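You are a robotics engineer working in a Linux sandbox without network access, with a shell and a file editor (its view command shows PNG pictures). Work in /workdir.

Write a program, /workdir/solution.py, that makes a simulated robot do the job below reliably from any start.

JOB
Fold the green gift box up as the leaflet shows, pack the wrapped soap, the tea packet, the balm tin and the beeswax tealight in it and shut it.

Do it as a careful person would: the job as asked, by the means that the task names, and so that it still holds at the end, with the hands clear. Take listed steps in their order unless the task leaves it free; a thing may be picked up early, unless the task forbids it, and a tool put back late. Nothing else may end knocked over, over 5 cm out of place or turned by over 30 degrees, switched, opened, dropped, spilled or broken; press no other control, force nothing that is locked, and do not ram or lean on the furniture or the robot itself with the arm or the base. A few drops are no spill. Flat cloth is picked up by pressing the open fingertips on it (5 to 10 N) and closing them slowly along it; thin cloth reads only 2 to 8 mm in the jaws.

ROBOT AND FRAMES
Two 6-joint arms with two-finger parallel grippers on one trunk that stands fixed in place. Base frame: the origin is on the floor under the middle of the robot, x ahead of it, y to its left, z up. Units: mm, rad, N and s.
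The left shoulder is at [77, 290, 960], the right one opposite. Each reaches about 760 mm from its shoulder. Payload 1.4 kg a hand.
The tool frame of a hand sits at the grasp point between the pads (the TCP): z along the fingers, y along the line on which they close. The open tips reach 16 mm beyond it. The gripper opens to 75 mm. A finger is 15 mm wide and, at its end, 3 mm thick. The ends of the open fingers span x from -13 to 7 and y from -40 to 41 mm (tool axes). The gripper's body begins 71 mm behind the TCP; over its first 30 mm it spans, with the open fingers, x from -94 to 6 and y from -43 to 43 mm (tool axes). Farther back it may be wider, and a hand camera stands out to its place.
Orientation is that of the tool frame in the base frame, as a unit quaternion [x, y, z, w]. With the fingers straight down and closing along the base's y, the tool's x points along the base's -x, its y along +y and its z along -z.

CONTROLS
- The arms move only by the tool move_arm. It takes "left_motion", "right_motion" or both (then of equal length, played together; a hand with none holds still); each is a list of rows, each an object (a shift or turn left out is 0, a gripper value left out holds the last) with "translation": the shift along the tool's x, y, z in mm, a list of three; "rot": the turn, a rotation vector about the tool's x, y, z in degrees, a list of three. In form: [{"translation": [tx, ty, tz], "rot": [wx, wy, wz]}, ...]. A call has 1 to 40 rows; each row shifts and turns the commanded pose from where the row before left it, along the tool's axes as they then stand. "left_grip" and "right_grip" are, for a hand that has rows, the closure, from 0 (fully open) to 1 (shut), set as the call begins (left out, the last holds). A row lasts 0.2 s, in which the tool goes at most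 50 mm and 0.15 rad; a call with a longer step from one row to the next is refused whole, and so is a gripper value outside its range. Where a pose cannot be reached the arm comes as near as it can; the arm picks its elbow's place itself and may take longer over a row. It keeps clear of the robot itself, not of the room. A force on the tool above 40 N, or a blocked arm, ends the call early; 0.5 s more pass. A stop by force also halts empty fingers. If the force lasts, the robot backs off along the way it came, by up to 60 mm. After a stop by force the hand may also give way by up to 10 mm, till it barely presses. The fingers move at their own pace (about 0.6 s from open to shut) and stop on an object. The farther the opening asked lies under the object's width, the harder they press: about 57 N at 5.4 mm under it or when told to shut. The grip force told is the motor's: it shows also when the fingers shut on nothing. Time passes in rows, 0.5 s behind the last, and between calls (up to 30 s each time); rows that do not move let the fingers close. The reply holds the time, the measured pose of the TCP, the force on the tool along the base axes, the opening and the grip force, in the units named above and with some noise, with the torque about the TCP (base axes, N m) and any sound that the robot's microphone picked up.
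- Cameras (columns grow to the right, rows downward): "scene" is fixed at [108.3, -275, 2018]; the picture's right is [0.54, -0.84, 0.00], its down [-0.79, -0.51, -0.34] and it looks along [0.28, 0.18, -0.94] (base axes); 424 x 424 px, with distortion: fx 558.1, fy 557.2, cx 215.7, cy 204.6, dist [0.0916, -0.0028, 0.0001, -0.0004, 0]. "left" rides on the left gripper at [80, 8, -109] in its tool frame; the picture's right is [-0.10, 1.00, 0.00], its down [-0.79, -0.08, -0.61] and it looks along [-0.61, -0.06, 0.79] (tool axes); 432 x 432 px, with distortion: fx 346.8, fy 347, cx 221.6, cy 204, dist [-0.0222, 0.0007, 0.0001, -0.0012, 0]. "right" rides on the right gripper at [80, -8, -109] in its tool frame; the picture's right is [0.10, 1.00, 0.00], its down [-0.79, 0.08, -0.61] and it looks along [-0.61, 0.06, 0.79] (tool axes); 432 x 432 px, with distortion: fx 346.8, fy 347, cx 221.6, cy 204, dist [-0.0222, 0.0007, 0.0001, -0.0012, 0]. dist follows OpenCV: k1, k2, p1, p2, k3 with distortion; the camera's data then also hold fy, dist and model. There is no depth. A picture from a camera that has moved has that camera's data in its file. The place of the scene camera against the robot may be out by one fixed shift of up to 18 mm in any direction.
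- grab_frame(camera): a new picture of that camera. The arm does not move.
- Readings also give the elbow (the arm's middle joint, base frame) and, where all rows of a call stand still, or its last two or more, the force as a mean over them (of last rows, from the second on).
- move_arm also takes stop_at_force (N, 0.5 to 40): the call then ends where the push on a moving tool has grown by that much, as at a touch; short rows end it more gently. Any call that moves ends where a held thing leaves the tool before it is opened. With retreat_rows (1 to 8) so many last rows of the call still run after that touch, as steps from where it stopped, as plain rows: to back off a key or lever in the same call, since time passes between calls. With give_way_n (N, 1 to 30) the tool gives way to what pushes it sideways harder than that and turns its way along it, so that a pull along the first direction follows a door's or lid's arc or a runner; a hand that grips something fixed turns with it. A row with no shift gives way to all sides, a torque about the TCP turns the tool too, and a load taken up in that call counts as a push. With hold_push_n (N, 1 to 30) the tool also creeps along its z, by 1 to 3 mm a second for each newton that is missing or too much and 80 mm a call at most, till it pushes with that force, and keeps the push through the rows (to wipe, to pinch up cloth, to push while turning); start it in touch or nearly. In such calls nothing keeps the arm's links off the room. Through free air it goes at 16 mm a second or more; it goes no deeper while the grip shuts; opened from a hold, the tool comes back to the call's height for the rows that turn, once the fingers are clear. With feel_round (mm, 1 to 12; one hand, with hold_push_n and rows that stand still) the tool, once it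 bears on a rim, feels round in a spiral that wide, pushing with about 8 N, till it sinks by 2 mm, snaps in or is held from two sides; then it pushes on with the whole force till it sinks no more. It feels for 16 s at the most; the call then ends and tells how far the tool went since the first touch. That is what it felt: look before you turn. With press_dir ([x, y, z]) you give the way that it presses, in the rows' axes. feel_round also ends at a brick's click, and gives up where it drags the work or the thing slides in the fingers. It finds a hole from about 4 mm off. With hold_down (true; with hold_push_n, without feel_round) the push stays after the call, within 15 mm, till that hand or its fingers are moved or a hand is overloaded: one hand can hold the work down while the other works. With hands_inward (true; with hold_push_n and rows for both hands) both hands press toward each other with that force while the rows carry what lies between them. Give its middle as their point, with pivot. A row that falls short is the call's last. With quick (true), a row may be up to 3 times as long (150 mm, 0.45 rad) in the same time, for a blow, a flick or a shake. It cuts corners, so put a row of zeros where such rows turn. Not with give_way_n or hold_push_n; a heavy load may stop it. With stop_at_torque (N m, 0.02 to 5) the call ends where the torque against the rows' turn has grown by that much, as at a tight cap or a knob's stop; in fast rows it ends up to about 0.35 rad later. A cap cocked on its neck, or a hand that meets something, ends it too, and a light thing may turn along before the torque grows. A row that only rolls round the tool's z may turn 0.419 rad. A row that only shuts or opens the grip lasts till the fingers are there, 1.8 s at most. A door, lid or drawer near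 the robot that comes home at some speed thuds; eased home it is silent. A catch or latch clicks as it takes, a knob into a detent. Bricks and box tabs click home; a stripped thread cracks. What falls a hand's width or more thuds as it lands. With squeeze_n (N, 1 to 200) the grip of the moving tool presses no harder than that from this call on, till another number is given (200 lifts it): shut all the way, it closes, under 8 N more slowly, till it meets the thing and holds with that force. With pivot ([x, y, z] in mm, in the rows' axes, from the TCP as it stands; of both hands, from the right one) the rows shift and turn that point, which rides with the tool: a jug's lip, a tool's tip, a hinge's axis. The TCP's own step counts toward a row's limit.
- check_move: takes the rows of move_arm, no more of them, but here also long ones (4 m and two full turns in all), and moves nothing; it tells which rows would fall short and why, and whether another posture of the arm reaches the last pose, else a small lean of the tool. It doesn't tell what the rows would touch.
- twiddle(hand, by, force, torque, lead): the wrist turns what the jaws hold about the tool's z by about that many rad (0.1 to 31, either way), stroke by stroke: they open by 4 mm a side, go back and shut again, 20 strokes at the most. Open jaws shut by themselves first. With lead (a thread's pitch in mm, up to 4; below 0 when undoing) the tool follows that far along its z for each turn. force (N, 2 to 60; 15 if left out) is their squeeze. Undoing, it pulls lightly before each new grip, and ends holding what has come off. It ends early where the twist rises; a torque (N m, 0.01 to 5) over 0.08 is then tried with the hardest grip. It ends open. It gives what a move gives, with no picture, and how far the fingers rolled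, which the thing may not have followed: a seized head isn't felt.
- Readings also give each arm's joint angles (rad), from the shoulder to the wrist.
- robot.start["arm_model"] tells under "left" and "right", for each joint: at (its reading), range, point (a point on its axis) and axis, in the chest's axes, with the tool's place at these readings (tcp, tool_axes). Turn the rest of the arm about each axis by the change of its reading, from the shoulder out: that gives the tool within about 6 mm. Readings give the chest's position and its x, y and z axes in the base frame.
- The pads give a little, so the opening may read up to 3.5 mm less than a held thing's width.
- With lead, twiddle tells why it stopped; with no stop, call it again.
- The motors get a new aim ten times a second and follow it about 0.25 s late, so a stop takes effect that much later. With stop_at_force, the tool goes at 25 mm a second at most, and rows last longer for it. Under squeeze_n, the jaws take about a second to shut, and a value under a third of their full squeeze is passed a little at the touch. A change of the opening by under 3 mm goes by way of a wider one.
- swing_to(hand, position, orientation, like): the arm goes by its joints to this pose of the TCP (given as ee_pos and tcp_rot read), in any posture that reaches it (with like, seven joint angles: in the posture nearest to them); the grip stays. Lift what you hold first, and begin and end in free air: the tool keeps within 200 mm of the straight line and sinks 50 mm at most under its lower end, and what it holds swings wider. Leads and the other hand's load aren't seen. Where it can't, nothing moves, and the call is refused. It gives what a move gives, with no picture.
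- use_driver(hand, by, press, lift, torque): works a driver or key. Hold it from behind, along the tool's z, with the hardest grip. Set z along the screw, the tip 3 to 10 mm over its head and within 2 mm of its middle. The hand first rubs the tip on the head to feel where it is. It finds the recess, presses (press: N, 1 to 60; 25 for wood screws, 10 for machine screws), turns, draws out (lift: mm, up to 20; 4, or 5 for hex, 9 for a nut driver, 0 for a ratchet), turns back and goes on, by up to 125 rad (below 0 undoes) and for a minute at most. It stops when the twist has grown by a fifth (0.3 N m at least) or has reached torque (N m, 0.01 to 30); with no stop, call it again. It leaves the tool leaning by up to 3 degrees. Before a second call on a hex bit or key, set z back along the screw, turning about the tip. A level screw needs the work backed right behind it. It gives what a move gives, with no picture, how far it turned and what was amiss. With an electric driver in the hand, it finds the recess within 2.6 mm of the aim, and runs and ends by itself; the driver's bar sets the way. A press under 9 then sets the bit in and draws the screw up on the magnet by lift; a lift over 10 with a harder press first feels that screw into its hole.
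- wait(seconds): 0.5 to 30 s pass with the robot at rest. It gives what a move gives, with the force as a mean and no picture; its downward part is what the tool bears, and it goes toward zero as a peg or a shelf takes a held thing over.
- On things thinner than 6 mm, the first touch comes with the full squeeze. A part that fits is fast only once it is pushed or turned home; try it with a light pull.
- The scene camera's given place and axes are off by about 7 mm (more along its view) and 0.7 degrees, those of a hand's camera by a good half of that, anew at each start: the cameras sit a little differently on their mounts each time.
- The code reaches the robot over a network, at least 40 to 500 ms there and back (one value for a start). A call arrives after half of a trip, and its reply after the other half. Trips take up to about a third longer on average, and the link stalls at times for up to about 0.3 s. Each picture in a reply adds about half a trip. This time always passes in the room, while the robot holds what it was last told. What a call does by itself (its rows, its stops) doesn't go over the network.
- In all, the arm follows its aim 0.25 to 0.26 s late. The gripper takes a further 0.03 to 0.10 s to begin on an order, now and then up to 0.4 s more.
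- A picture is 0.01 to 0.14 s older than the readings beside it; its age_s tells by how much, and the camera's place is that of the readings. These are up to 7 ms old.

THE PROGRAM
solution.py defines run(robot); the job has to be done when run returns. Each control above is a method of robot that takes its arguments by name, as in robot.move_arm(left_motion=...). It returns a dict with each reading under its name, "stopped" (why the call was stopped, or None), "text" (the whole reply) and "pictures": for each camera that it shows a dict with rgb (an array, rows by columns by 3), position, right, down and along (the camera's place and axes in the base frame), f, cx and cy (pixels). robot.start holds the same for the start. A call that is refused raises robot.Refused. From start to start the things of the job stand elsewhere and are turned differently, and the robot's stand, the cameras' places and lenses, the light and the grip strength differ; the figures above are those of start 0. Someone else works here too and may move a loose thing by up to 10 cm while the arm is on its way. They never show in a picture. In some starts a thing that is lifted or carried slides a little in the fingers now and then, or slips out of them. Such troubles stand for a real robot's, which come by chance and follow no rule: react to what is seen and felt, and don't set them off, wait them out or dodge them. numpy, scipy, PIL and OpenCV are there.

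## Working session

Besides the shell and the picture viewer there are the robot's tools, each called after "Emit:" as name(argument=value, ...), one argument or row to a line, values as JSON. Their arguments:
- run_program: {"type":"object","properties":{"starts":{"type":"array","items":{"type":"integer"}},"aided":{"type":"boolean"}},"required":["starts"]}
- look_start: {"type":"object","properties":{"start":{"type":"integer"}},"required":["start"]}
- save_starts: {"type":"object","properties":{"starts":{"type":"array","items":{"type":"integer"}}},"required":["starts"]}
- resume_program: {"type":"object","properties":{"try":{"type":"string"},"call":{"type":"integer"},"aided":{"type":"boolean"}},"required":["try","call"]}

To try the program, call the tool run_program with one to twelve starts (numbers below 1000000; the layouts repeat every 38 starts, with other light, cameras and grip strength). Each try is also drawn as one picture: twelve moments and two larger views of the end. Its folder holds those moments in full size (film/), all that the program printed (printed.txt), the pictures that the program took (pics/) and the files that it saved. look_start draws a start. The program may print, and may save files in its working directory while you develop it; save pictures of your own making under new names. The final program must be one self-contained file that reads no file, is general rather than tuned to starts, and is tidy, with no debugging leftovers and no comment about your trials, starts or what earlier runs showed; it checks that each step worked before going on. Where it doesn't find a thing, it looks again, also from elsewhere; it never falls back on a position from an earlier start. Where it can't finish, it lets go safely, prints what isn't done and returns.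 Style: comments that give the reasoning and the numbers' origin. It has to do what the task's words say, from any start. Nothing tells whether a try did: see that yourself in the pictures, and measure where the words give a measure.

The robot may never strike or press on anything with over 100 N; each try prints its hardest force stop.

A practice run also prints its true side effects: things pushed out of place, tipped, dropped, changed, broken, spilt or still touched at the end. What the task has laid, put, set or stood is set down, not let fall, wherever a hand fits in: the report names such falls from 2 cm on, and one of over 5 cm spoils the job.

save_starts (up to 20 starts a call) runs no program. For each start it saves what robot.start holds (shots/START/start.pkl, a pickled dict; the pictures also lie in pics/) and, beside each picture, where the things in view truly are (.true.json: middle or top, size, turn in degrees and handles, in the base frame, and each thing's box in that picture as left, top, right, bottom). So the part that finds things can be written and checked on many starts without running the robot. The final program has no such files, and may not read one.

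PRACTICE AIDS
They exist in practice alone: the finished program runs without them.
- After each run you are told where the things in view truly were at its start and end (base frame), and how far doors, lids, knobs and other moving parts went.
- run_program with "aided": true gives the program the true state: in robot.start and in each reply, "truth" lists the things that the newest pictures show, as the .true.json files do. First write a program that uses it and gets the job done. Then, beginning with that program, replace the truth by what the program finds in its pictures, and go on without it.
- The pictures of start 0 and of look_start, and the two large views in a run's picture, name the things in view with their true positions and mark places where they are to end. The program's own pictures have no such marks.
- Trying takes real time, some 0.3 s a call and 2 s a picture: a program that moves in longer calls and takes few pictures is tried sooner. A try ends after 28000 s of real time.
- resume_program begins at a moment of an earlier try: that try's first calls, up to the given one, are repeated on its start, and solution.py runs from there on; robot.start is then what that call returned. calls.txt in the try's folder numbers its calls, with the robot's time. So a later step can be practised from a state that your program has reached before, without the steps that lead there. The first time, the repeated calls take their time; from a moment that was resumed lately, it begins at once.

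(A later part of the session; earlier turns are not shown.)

```bash
cd /workdir; cat dev/kin.py dev/cam.py dev/cal0.py dev/model.py
```

```text
import numpy as np
from scipy.spatial.transform import Rotation as Rot

def unit(v):
    v=np.asarray(v,float); return v/np.linalg.norm(v)
def rotv(v):
    v=np.asarray(v,float); a=np.linalg.norm(v)
    if a<1e-12: return np.eye(3)
    x,y,z=v/a
    K=np.array([[0,-z,y],[z,0,-x],[-y,x,0]])
    return np.eye(3)+np.sin(a)*K+(1-np.cos(a))*K@K
def Rx(a): return rotv([a,0,0])
def Ry(a): return rotv([0,a,0])
def Rz(a): return rotv([0,0,a])
def logR(R): return Rot.from_matrix(R).as_rotvec()
def ortho(M):
    u,_,v=np.linalg.svd(M); return u@v
def tool_R(z,x):
    z=unit(z);x=np.array(x,float);x=unit(x-z*(x@z))
    return np.column_stack([x,np.cross(z,x),z])
D=np.pi/180
JI=[0,1,3,4,5,6]
SIDE={'left':1.0,'right':-1.0}
QMIN=np.array([-2.583,-1.536,0.24,-1.536,0.035,-2.059]);QMAX=np.array([3.019,2.059,3.054,1.536,3.107,2.059])
L1,L2,A2=264.0,np.hypot(245,60),np.arctan2(245,60)-np.pi/2
def fk(hand,q,full=False):
    s=SIDE[hand]
    b=np.array([60,300*s,960.]);R0=Rz(-s*q[0]);y=R0[:,1]
    d=lambda a:R0@np.array([np.sin(a),0,np.cos(a)])
    p1=b+20*R0[:,0];p2=p1+L1*d(q[1]);p3=p2+L2*d(q[1]+q[2]+A2)
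    a=q[1]+q[2]+q[3];w=p3+74*d(a)
    R=R0@Ry(a);ax5=-s*R[:,0]
    R=R@Rx(-s*(q[4]-np.pi/2));ax6=-s*R[:,2]
    R=R@Rz(-s*q[5])
    p=w+R@[44,0,166.3]
    if full: return p,R,np.array([b,p1,p2,p3,w,w]),np.array([[0,0,-s],y,y,y,ax5,ax6])
    return p,R
def jac(hand,q):
    p,R,P,A=fk(hand,q,True)
    return np.vstack([np.cross(A,p-P).T,A.T])
def ik(hand,p,R):
    """returns q, margin (rad; negative when out of reach)"""
    s=SIDE[hand]
    w=np.asarray(p)-R@[44,0,166.3]-[60,300*s,960.]
    yaw=np.arctan2(w[1],w[0]);M=Rz(-yaw)@R
    z=M[:,2];e=np.arcsin(np.clip(-z[1],-1,1));a=np.arctan2(z[0],z[2])%(2*np.pi)
    N=Rx(-e)@Ry(-a)@M;roll=np.arctan2(N[1,0],N[0,0])
    r=np.hypot(w[0],w[1])-20-74*np.sin(a);h=w[2]-74*np.cos(a)
    L=np.hypot(r,h);c=(L*L-L1*L1-L2*L2)/(2*L1*L2)
    el=np.arccos(np.clip(c,-1,1))
    q1=np.arctan2(r,h)-np.arctan2(L2*np.sin(el),L1+L2*np.cos(el))
    q=np.array([-s*yaw,q1,el-A2,a-q1-el+A2,np.pi/2-s*e,-s*roll])
    m=min((q-QMIN).min(),(QMAX-q).min())
    m=min(m,(512-L)/100)
    return q,m
import cv2
class Cam:
    def __init__(s,pic):
        s.rgb=pic.get('rgb'); s.p=np.array(pic['position'],float)
        s.R=ortho(np.column_stack([pic['right'],pic['down'],pic['along']]))
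        s.f=np.array([pic['f'],pic.get('fy',pic['f'])]); s.c=np.array([pic['cx'],pic['cy']])
        s.dist=np.array(pic.get('dist',[0]*5),float)
    def px_cam(s,X):
        z=np.maximum(X[...,2],1e-3); x=X[...,0]/z; y=X[...,1]/z
        k1,k2,p1,p2,k3=s.dist; r2=np.minimum(x*x+y*y,2.0); g=1+r2*(k1+r2*(k2+r2*k3))
        return np.stack([x*g+2*p1*x*y+p2*(r2+2*x*x),y*g+p1*(r2+2*y*y)+2*p2*x*y],-1)*s.f+s.c
    def px(s,P): return s.px_cam((np.asarray(P,float)-s.p)@s.R)
    def ray(s,uv):
        uv=np.asarray(uv,float)
        K=np.array([[s.f[0],0,s.c[0]],[0,s.f[1],s.c[1]],[0,0,1]])
        n=cv2.undistortPoints(uv.reshape(-1,1,2),K,s.dist).reshape(uv.shape)
        return np.concatenate([n,np.ones(uv.shape[:-1]+(1,))],-1)@s.R.T
    def on_plane(s,uv,z):
        d=s.ray(uv); return s.p+d*((z-s.p[2])/d[...,2:3])
CAL={(19, 'left'): {'off': [-7e-05, -0.01052, -0.00181, -0.07331, 0.01475, -0.00494], 'cam': [1.58176, 3.05451, -3.72848, -0.00324, -0.00713, -0.00148], 'box': [0.0229, 0.00098, -0.00076], 'base': [-20.59874, -0.89427, 4.5405, 0.00529, -0.00079, 0.00111]}, (19, 'right'): {'off': [-0.00181, 0.00679, -0.00821, -0.0783, -0.01767, 0.08864], 'cam': [0.49939, 5.80856, 2.29014, 0.00055, 0.00351, 0.00119], 'box': [0.024, 0.00715, 0.00018], 'base': [-21.58883, -6.43559, -0.41197, -0.01052, -0.01745, -0.00053]}, (4, 'left'): {'off': [-0.00325, -0.01043, -0.006, -0.04221, -0.01513, 0.00015], 'cam': [4.44278, 3.40471, -2.89888, -0.00041, -0.00604, -1e-05], 'box': [0.01308, -0.00241, -0.00045], 'base': [-11.75782, 2.15713, -1.23168, 0.01074, -0.00658, 0.00149]}, (4, 'right'): {'off': [0.00028, -0.01082, 0.00162, 0.01249, 0.00355, 0.0147], 'cam': [-0.67427, 3.9854, 0.4761, -0.00334, -0.0019, -0.00222], 'box': [-0.004, 0.00049, -5e-05], 'base': [3.58595, -0.44473, -1.31291, -0.00268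, -0.00013, -0.0001]}, (30, 'left'): {'off': [0.00236, -0.00843, -0.00127, 0.05103, 0.03088, 0.00997], 'cam': [-0.12401, 1.04635, -2.03788, -0.00252, -0.00279, 0.00054], 'box': [-0.01041, 0.0018, 0.00047], 'base': [9.36961, -1.61903, -4.7608, 0.00192, -0.00762, -0.00243]}, (30, 'right'): {'off': [-0.00131, 0.0067, -0.01498, -0.00325, 0.00899, -0.03199], 'cam': [-2.79766, 4.27023, 5.16592, -0.00148, -0.00358, -0.00254], 'box': [0.00673, -0.00221, 0.00021], 'base': [-6.0522, 1.99137, -3.19963, -0.00358, -0.01391, -0.00051]}}
EZ=np.array([0,0,1.]);TABLE=730.
def _mirror(poly): return [(-x,y) for x,y in poly[::-1]]
def _sym(half): return half+_mirror(half)
# name: parent, a point of the crease, way out from it, outline (flat blank)
PANELS={'base':(None,None,None,_sym([(86.4,-69),(86.4,69)])),
 'front':('base',(0,-69),(0,-1),_sym([(88,-118),(88,-69)])),
 'top':('front',(0,-118),(0,-1),_sym([(84.7,-124.8),(84.7,-118)])),
 'inner':('top',(0,-124.8),(0,-1),_sym([(82.5,-173.3),(84.7,-124.8)])),
 'back':('base',(0,69),(0,1),_sym([(87,69),(87,118)])),
 'lid':('back',(0,118),(0,1),_sym([(84,118),(84,246)])),
 'flap':('lid',(0,246),(0,1),_sym([(77.5,246),(67,287.5)]))}
for _s,_n in((1,'+'),(-1,'-')):
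    _f=(lambda p:p) if _s>0 else _mirror
    PANELS['side'+_n]=('base',(86.4*_s,0),(_s,0),_f([(86.4,-65.7),(136,-65.7),(136,65.7),(86.4,65.7)]))
    PANELS['fear'+_n]=('side'+_n,(86.4*_s,-65.7),(0,-1),_f([(91,-125.2),(124.5,-125.2),(134.5,-104.5),(134.5,-65.7),(91,-65.7)]))
    PANELS['bear'+_n]=('side'+_n,(86.4*_s,65.7),(0,1),_f([(91,65.7),(134.5,65.7),(134.5,102.5),(125,122),(91,122)]))
    PANELS['wing'+_n]=('lid',(82*_s,195),(_s,0),_f([(82,125),(92,128),(107,140),(118,157),(124,169.5),(124,224),(82,238.5)]))
def _cloud(poly,step=14):
    poly=np.array(poly,np.float32);P=[]
    for a,b in zip(poly,np.roll(poly,-1,0)):
        n=int(np.ceil(np.linalg.norm(b-a)/step));P+=[a+(b-a)*k/n for k in range(n)]
    lo,hi=poly.min(0),poly.max(0)
    P+=[(x,y) for x in np.arange(lo[0]+step,hi[0],step*1.3) for y in np.arange(lo[1]+step,hi[1],step*1.3) if cv2.pointPolygonTest(poly,(float(x),float(y)),False)>0]
    return np.c_[np.array(P),np.full(len(P),1.5)]
CLOUD={n:_cloud(v[3]) for n,v in PANELS.items()}
TRUE={'left side':'side-','right side':'side+','left front ear':'fear-','right front ear':'fear+','left back ear':'bear-','right back ear':'bear+','front wall':'front','wall top':'top','inner wall':'inner','back wall':'back','lid':'lid','lid flap':'flap','left lid wing':'wing-','right lid wing':'wing+'}
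class Box:
    def __init__(s,xy,yaw,ang=None):
        s.place(xy,yaw);s.ang={n:0. for n in PANELS};s.ang.update(ang or {})
    def place(s,xy,yaw): s.p=np.array([xy[0],xy[1],TABLE]);s.yaw=yaw;s.R=Rz(yaw*D)
    def bent(s,ang): return Box(s.p,s.yaw,{**s.ang,**ang})
    def at(s,*v): return s.p+s.R@np.array(v,float)
    def frame(s,n):
        par,c,u,_=PANELS[n]
        if par is None: return s.R,s.p
        R,t=s.frame(par);c=np.array([*c,1.5]);Q=rotv(np.cross([*u,0],EZ)*s.ang[n]*D)
        return R@Q,t+R@(c-Q@c)
    def crease(s,n):
        """point on the crease, way out and way up of the panel lying unfolded"""
        par,c,u,_=PANELS[n];R,t=s.frame(par)
        return t+R@[*c,1.5],R@[*u,0],R[:,2]
    def cloud(s,skip=()):
        out=[]
        for n in PANELS:
            if n not in skip: R,t=s.frame(n);out.append(CLOUD[n]@R.T+t)
        return np.vstack(out)
```

```bash
cd /workdir; cat dev/rig.py dev/plan.py
```

```text
import pickle
from scipy.spatial.distance import cdist
np.set_printoptions(precision=1,suppress=True,linewidth=200)
HANDS=('left','right');OTHER={'left':'right','right':'left'}
SAG=np.array([0,.04,0,.3,.2,0])*D;BL=np.array([.24,.08,.05,.05,.08,.09])*D;FR=np.array([8,22,18,15,16,16])*1e-3
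KP=np.array([80,80,80,10,10,10.]);TIP=np.array([0,0,16.])
CAMP={'right':np.array([80,-8,-109.]),'left':np.array([80,8,-109.])}
class Trouble(Exception): pass
def grav(h,q):
    p,R,P,A=fk(h,q,True)
    ms=[(1.47,(P[1]+P[2])/2,1),(0.98,(P[2]+P[3])/2,2),(0.47,(P[3]+P[4])/2,3),(0.4,P[4]+R[:,2]*20,4),(0.75,P[4]+R@[5,0,80],5)]
    return np.array([sum(m*9.81e-3*((c[0]-P[j][0])*A[j][1]-(c[1]-P[j][1])*A[j][0]) for m,c,k in ms if k>=j) for j in range(6)])
def _hand_balls(op,s):
    L=[]
    def seg(a,b,n,r0,r1=None):
        for t in np.linspace(0,1,n): L.append(np.r_[np.array(a)*(1-t)+np.array(b)*t,r0+((r1 or r0)-r0)*t])
    for k in(1,-1):
        seg((0,k*(op/2+2),11),(-3,k*(op/2+5),-45),6,5,11)
        seg((-12,k*(op/2+3),2),(-80,k*(op/2+10),-58),7,5,14)
        seg((-12,k*44,-72),(-76,k*44,-72),4,18)
    seg((-12,0,-72),(-76,0,-72),4,20)
    seg((-44,0,-100),(-44,0,-166),4,32)
    seg((80,8*s,-109),(80,8*s,-109),1,20)
    seg((60,6*s,-107),(0,0,-105),4,10)
    return np.array(L)
_HB={}
def balls(h,q,op=0):
    key=(h,int(op/5+.5)*5)
    if key not in _HB: _HB[key]=_hand_balls(key[1],SIDE[h])
    p,R,P,A=fk(h,q[:6],True);H=_HB[key].copy();H[:,:3]=H[:,:3]@R.T+p
    t=np.linspace(0,1,7)[:,None]
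    return np.vstack([H,np.c_[P[4]+(P[3]-P[4])*t[::3],[34]*3],np.c_[P[3]+(P[2]-P[3])*t,[36]*7]])
FAR=np.r_[_hand_balls(0,1)[:,2]<-15,[True]*10]
def gap(a,b): return (cdist(a[:,:3],b[:,:3])-a[:,3:]-b[:,3]).min()
def cloud_gap(a,c): return (cdist(a[:,:3],c).min(1)-a[:,3]).min()
def body_gap(a):
    e=np.maximum(np.c_[a[:,0]-160,np.abs(a[:,1])-420,a[:,2]-860],0)
    return (np.linalg.norm(e,axis=1)-a[:,3]).min()
def down(pitch=0,yaw=0,roll=0): return Rz(yaw*D)@Ry(np.pi-pitch*D)@Rz(roll*D)
def tipat(t,R,off=TIP,F=None):
    off=np.asarray(off,float)
    return (np.asarray(t,float)-R@off,R)+(() if F is None else (np.asarray(F,float),off))
def strain(J,push): return max(np.abs(push[3])/0.108,np.abs(push).max()/0.15,np.linalg.norm(J[:3]@push)/102,np.linalg.norm(J[3:]@push)/0.29)
class Arm:
    def __init__(s,h,r,cal=None):
        s.h=h;s.held=None;s.off=np.zeros(6);s.base=np.zeros(6);s.cam=np.zeros(6)
        if cal: s.off,s.base,s.cam=[np.array(cal[k]) for k in('off','base','cam')]
        s.o=np.array([60,300*SIDE[h],960.]);s.read(r);s.qc=s.q.copy();s.qd=s.q.copy();s.dir=np.zeros(6);s.bias=np.zeros(6)
    def read(s,r):
        s.pr=np.array(r[s.h+'_ee_pos']);s.Rr=Rot.from_quat(r[s.h+'_tcp_rot']).as_matrix()
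        s.q=np.array(r[s.h+'_joint angles'])[JI];s.op=r[s.h+'_opening'];s.F=np.array(r[s.h+'_force']);s.M=np.array(r[s.h+'_torque'])
    def true(s,q,lag=0):
        p,R=fk(s.h,q+s.off+SAG*grav(s.h,q)+BL*lag);B=rotv(s.base[3:])
        return s.o+B@(p-s.o)+s.base[:3],B@R
    def rough(s,p,R,*_):
        B=rotv(s.base[3:]);q,m=ik(s.h,s.o+(np.asarray(p,float)-s.o-s.base[:3])@B,B.T@R)
        return q,min(m,(q-s.off-QMIN).min(),(QMAX-q+s.off).min())
    def motor(s,p,R):
        q,m=s.rough(p,R);q=q-s.off
        return q-SAG*grav(s.h,q),m
    def world(s,q,op=None):
        a=balls(s.h,q,s.op if op is None else op);a[:,:3]=s.o+(a[:,:3]-s.o)@rotv(s.base[3:]).T+s.base[:3];return a
    def now(s): return s.world(s.q+s.off)
    def pose(s): return s.true(s.q,np.clip((s.q-s.qc)/(0.6*FR),-1,1))
    def aim(s): return s.true(s.qd)
    def target(s,p,R,F=None,off=TIP,F2=np.zeros(3),off2=TIP):
        q,m=s.motor(p,R)
        for k in range(20):
            if m>=0.04: break
            t=p+R@off;R=rotv(unit(np.cross(t-s.o,EZ))*D)@R;p=t-R@off;q,m=s.motor(p,R)
        else: raise Trouble('%s arm cannot reach %s (%.2f)'%(s.h,p,m))
        push=np.zeros(6)
        if F is not None:
            J=jac(s.h,q);push=(J[:3].T@(F+F2)+J[3:].T@(np.cross(R@off,F)+np.cross(R@off2,F2)))/1000/KP
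            push/=max(1,strain(J,push))
        return np.r_[q,push]
    def most(s,p,R,F,off=TIP):
        J=jac(s.h,s.rough(p,R)[0]);return 1/strain(J,(J[:3].T@F+J[3:].T@np.cross(R@off,F))/1000/KP)
    def rows(s,qs):
        out=[]
        for qd in qs:
            push=qd[6:] if len(qd)>6 else np.zeros(6);qd=qd[:6]
            s.dir=np.clip(s.dir+(qd-s.qd)/0.002,-1,1);s.qd=qd
            qc=np.clip(qd+(FR+BL)*s.dir+s.bias+push,QMIN+0.03,QMAX-0.03)
            p0,R0=fk(s.h,s.qc);p,R=fk(s.h,qc);w=logR(R0.T@R)
            f=max(1,np.linalg.norm(p-p0)/49,np.linalg.norm(w)/0.147)
            if f>1: qc=s.qc+(qc-s.qc)/f*0.98;p,R=fk(s.h,qc);w=logR(R0.T@R)
            out.append({'translation':(R0.T@(p-p0)).tolist(),'rot':(w/D).tolist()});s.qc=qc
        return out
class Rig:
    def __init__(s,robot,start=None):
        s.robot=robot;s.r=s.last=robot.start;s.log=[];s.n=0;s.box=None
        s.arm={h:Arm(h,s.r,CAL.get((start,h))) for h in HANDS}
        s.home={h:s.arm[h].rough([290,330*SIDE[h],960],down(5,0))[0] for h in HANDS}
        if RESUME:
            for h,v in RESUME['arms'].items(): s.arm[h].qc,s.arm[h].qd,s.arm[h].dir,s.arm[h].bias=map(np.array,v)
            s.box=Box(*RESUME['box']);s.n=RESUME['n']
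    def take(s,r,tag=''):
        s.n+=1;s.last=r
        if 'left_ee_pos' in r:
            s.r=r
            for a in s.arm.values(): a.read(r)
        s.log.append(dict(n=s.n,tag=tag,r={k:v for k,v in r.items() if k!='pictures'},pics=r.get('pictures'),qc={h:a.qc for h,a in s.arm.items()},pose={h:a.pose() for h,a in s.arm.items()},
            arms={h:[v.tolist() for v in(a.qc,a.qd,a.dir,a.bias)] for h,a in s.arm.items()},box=s.box and (s.box.p.tolist(),s.box.yaw,dict(s.box.ang))))
        return r
    def playq(s,paths,grip=None,**kw):
        n=max(len(v) for v in paths.values());paths={h:v+[v[-1]]*(n-len(v)) for h,v in paths.items()}
        for i in range(0,n,40):
            a={h+'_motion':s.arm[h].rows(v[i:i+40]) for h,v in paths.items()}
            if i==0: a.update({h+'_grip':g for h,g in(grip or {}).items()})
            r=s.take(s.robot.move_arm(**a,**kw),'move')
            if 'out of reach' in r['text']: raise Trouble([x for x in r['text'].split('\n') if 'out of reach' in x][0])
            if r['stopped']:
                print(s.n,'STOPPED',r['stopped'])
                for h in HANDS:
                    a=s.arm[h];a.qc=ik(h,a.pr,a.Rr)[0];a.qd=a.qc.copy();a.dir[:]=0;a.bias[:]=0
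                return False
        return True
    def play(s,h,poses,g=None,**kw): return s.playq({h:[s.arm[h].target(*w) for w in poses]},None if g is None else {h:g},**kw)
    def line(s,h,p,R=None,step=25,start=None):
        p0,R0=start or s.arm[h].aim();R=R0 if R is None else R;p=np.array(p,float);w=logR(R0.T@R)
        n=int(max(1,np.ceil(np.linalg.norm(p-p0)/step),np.ceil(np.linalg.norm(w)/0.1)))
        return [(p0+(p-p0)*k/n,R0@rotv(w*k/n)) for k in range(1,n+1)]
    def go(s,h,p,R=None,step=25,g=None,**kw): return s.play(h,s.line(h,p,R,step),g,**kw)
    def jrows(s,h,q0,q1):
        F=[fk(h,q0+(q1-q0)*k) for k in np.linspace(0,1,9)]
        n=int(np.ceil(max(max(np.linalg.norm(a[0]-b[0])/40,np.linalg.norm(logR(a[1].T@b[1]))/0.125) for a,b in zip(F,F[1:]))*8+1e-6))
        return [q0+(q1-q0)*k/(n+.4) for k in range(1,n+1)]+[q0+(q1-q0)*(n+.3)/(n+.4),q1]
    def room(s,h,qs,op,cloud=None,other=None,tips=False):
        """least clearance (mm, beyond what is needed) along joint readings qs"""
        m=99
        for q,cloud in zip(qs,cloud if isinstance(cloud,list) else [cloud]*len(qs)):
            a=s.arm[h].world(q,op);m=min(m,body_gap(a)-12)
            if other is not None: m=min(m,gap(a,other)-30)
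            if not tips: a=a[FAR]
            m=min(m,(a[:,2]-a[:,3]).min()-TABLE-3)
            if cloud is not None: m=min(m,cloud_gap(a,cloud)-2)
        return m
    def rate(s,h,poses,op,cloud=None,other=None,floor=-99):
        qs=[];m=99
        for w in poses:
            q,x=s.arm[h].rough(*w);qs.append(q);m=min(m,(x-0.08)*120)
            if m<min(0,floor) or m<-5: return m-50
        return min(m,s.room(h,qs,op,cloud,other))
    def travel(s,h,p=None,R=None,g=None):
        A=s.arm[h];q0=A.qd+A.off;q1=s.home[h] if p is None else A.target(p,R)[:6]+A.off
        cloud=s.box and s.box.cloud();other=s.arm[OTHER[h]].now();op=max(A.op,0 if g is None else 75*(1-g))
        def up(q,dz):
            p,R=fk(h,q);v=A.o-p;v[2]=0
            for back in(0,30,60,100):
                u,m=ik(h,p+EZ*dz+unit(v)*back,R)
                if m>0.08: return u
            return q
        best=None
        for via in([],[up(q0,70),up(q1,70)],[up(q0,140),up(q1,140)],[up(q0,90),s.home[h],up(q1,90)],[s.home[h]]):
            Q=[q0]+via+[q1];qs=[a+(b-a)*k for a,b in zip(Q,Q[1:]) for k in np.linspace(0,1,2+int(np.abs(b-a).max()/0.1))]
            ends=min(s.room(h,[q0,q1],op,cloud,other,True),15);m=s.room(h,qs,op,cloud,other,True)
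            if best is None or m>best[0]+2: best=(m,Q)
            if m>=ends-2: break
        m,Q=best;A.bias[:]=0
        O=s.arm[OTHER[h]]
        if m<0 and p is not None and not O.held and np.abs(O.qd+O.off-s.home[O.h]).max()>0.05:
            s.travel(O.h);return s.travel(h,p,R,g)
        if m<0: print('travel',h,'tight %.0f'%m)
        Q=[A.qd]+[q-A.off for q in Q[1:]]
        return s.playq({h:[q for a,b in zip(Q,Q[1:]) for q in s.jrows(h,a,b)]},None if g is None else {h:g})
    def settle(s,h,w,tol=1.5,its=3,gain=0.8): s.settle_all({h:w},tol,its,gain)
    def settle_all(s,goals,tol=1.5,its=3,gain=0.8):
        for it in range(its):
            rows={}
            for h,w in goals.items():
                a=s.arm[h];t=a.target(*w);q=t[:6];pp,RR=a.pose();e=q-a.motor(pp,RR)[0]
                if np.linalg.norm(pp+RR@TIP-w[0]-w[1]@TIP)<tol and np.linalg.norm(logR(RR.T@w[1]))<0.015: continue
                big=np.abs(e)>0.003;new=np.where(big,np.sign(e),a.dir)
                lead=a.qc-a.q-t[6:];load=np.where(np.abs(lead)>FR,lead-FR*np.sign(lead),0)
                qc=np.where(big,a.q+t[6:]+load+e*gain+FR*new,a.qc)
                a.dir=new;a.qd=q;a.bias=qc-q-t[6:]-(FR+BL)*new;rows[h]=[t]*2
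            if not rows or not s.playq(rows): break
    def sync(s,h):
        A=s.arm[h];s.take(s.robot.swing_to(hand=h,position=s.r[h+'_ee_pos'],orientation=s.r[h+'_tcp_rot'],like=s.r[h+'_joint angles']),'sync') if (q:=ik(h,A.pr,A.Rr)[0]) is not None else 0
        A.qc=q;A.qd=q.copy();A.dir[:]=0;A.bias[:]=0;print('sync',h,(A.q-q)*1000)
    def grab(s,c): return s.take(s.robot.grab_frame(camera=c),'grab '+c)
    def save(s): pickle.dump(s.log,open('log.pkl','wb'))
    def T(s): return {TRUE.get(n,n):t for t in s.last['truth'] for n in[t['name'].replace('green gift box ','')]}
    def angs(s,*names):
        T=s.T();return ' '.join('%s %s'%(n,T[n]['now']) for n in (names or PANELS) if n in T and (names or abs(T[n]['now'])>1.5))
    def know(s,*cams):
        for c in cams or ('scene',):
            s.grab(c);T=s.T();b=T.get('green gift box')
            if b: s.box.place(b['centre'],b['yaw'])
            s.box.ang.update({TRUE[n]:t['now'] for l in s.log[-3:] for t in l['r'].get('truth',[]) for n in[t['name'].replace('green gift box ','')] if n in TRUE})
        print(s.n,'box',s.box.p[:2],s.box.yaw,b and b['tilt'],' '.join('%s %.0f'%(n,a) for n,a in s.box.ang.items() if abs(a)>1.5))
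from scipy.spatial import cKDTree
WRIST=np.array([44,0,166.3])
def solve(h,p,R):
    """ik for arrays of poses: joint angles, margin, joint points, joint axes"""
    s=SIDE[h];o=np.array([60,300*s,960.]);w=p-R@WRIST-o;yaw=np.arctan2(w[...,1],w[...,0])
    er=np.stack([np.cos(yaw),np.sin(yaw),0*yaw],-1);ey=np.cross(EZ,er)
    M0,M1,M2=(er[...,None]*R).sum(-2),(ey[...,None]*R).sum(-2),R[...,2,:]
    e=np.arcsin(np.clip(-M1[...,2],-1,1));a=np.arctan2(M0[...,2],M2[...,2])%(2*np.pi);ca,sa=np.cos(a),np.sin(a)
    roll=np.arctan2(np.cos(e)*M1[...,0]+np.sin(e)*(sa*M0[...,0]+ca*M2[...,0]),ca*M0[...,0]-sa*M2[...,0])
    r=np.hypot(w[...,0],w[...,1])-20-74*sa;z=w[...,2]-74*ca;L=np.hypot(r,z)
    el=np.arccos(np.clip((L*L-L1*L1-L2*L2)/(2*L1*L2),-1,1));q1=np.arctan2(r,z)-np.arctan2(L2*np.sin(el),L1+L2*np.cos(el))
    q=np.stack([-s*yaw,q1,el-A2,a-q1-el+A2,np.pi/2-s*e,-s*roll],-1)
    d=lambda t:er*np.sin(t)[...,None]+EZ*np.cos(t)[...,None]
    P=np.stack([o+0*er,o+20*er,o+20*er+L1*d(q1),o+w-74*d(a),o+w,o+w],-2)
    return q,(512-L)/100,P,np.stack([-s*EZ+0*er,ey,ey,ey,-s*d(a+np.pi/2),-s*R[...,2]],-2)
class Poses:
    """a table of poses of one arm, options by steps"""
    def __init__(s,A,table,op):
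        s.p,s.R=[np.array([[w[i] for w in row] for row in table]) for i in(0,1)];B=rotv(A.base[3:])
        q,far,P,s.axes=solve(A.h,A.o+(s.p-A.o-A.base[:3])@B,B.T@s.R);s.P=A.o+(P-A.o)@B.T+A.base[:3]
        s.free=np.minimum(np.minimum(np.minimum(q,q-A.off)-QMIN,QMAX-np.maximum(q,q-A.off)).min(-1),far)
        H=_hand_balls(op,SIDE[A.h]);t=np.linspace(0,1,7)[:,None];P=s.P[...,None,:]
        s.c=np.concatenate([H[:,:3]@np.swapaxes(s.R,-1,-2)+s.p[...,None,:],P[...,4,:,:]+(P[...,3,:,:]-P[...,4,:,:])*t[::3],P[...,3,:,:]+(P[...,2,:,:]-P[...,3,:,:])*t],-2)
        s.r=np.r_[H[:,3],[34]*3,[36]*7]
    def margin(s,cloud):
        c=s.c;e=np.maximum(np.stack([c[...,0]-160,np.abs(c[...,1])-420,c[...,2]-860],-1),0)
        m=np.minimum((s.free-0.08)*120,(np.linalg.norm(e,axis=-1)-s.r).min(-1)-12)
        m=np.minimum(m,(c[...,2]-s.r)[...,FAR].min(-1)-TABLE-3).min(-1);ok=m>-5
        if cloud is not None and ok.any():
            d=cKDTree(cloud).query(c[ok][...,FAR,:],distance_upper_bound=65)[0]-s.r[FAR]-2;m[ok]=np.minimum(m[ok],d.min((-1,-2)))
        return m
    def near(s,cloud):
        """least room of the fingers' ends"""
        return (cKDTree(cloud).query(s.c[...,~FAR,:],distance_upper_bound=65)[0]-s.r[~FAR]).min((-1,-2))
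    def most(s,F):
        arm=np.cross(s.axes,(s.p+s.R@TIP)[...,None,:]-s.P);push=arm@F/1000/KP
        return 1/np.max([np.abs(push[...,3])/0.108,np.abs(push).max(-1)/0.15,np.linalg.norm((arm*push[...,None]).sum(-2),axis=-1)/102,np.linalg.norm((s.axes*push[...,None]).sum(-2),axis=-1)/0.29],0)
def holds_of(b,h,points,cloud):
    A=b.arm[h];opts=[(need,t,down(pit,np.arctan2(*(t-A.o)[1::-1])/D+da,roll),pit*.05+abs(da)*.02) for need,t in points for pit in(10,18,25,32,40,48) for da in(0,-30,30,-60,60) for roll in(0,45,-45,90,-90)]
    T=Poses(A,[[tipat(t,R),tipat(t+EZ*50,R)] for _,t,R,_ in opts],0);m=T.margin(cloud);N=np.minimum(T.most(-EZ)[:,0],20)
    cost=np.array([o[3] for o in opts])+40*np.maximum(0,1-N/[o[0] for o in opts]);keep=np.argsort(cost-np.minimum(m,15))[:200]
    return [opts[i][1:3] for i in keep],m[keep],cost[keep],T.c[keep,0],T.r
def plan_pair(b,options,op,points,cloud,swept,extra=None,hands=HANDS):
    """options: (cost, poses, what)"""
    best=(-99,);cost=np.array([o[0] for o in options])
    for h in hands:
        T=Poses(b.arm[h],[o[1] for o in options],op);m=T.margin(cloud);order=[i for i in np.argsort(cost-np.minimum(m,15))[:40] if m[i]>-5]
        if not order: continue
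        holds,mh,ch,C,r=holds_of(b,OTHER[h],points,swept);ts=np.array([t for t,_ in holds])
        for i in order:
            if min(m[i],15)-cost[i]<best[0]: break
            v=np.minimum(mh,min(m[i],15))-cost[i]-ch-(extra(options[i][2],ts) if extra else 0);j=np.nonzero(v>best[0])[0]
            if not len(j): continue
            g=((cdist(C[j].reshape(-1,3),T.c[i].reshape(-1,3))-np.tile(T.r,T.c.shape[1])).min(1).reshape(len(j),-1)-r).min(1)-30
            v=v[j]-np.maximum(0,np.minimum(mh[j],min(m[i],15))-g);k=v.argmax()
            if v[k]>best[0]: best=(v[k],np.array([m[i],mh[j[k]],g[k]]),h,options[i][2],*holds[j[k]])
    return best
def pair(b,*a,**k):
    best=plan_pair(b,*a,**k)
    if DRY: raise Trouble(best)
    if best[0]<-25 or best[1].min()<-8: raise Trouble('no way to reach %s'%(best[:2],))
    print('pair %.0f'%best[0],best[2],best[1],best[3],(best[4]-b.box.p)@b.box.R,'pitch %.0f'%(np.arccos(-best[5][2,2])/D))
    return best[2:]
DRY=False
```

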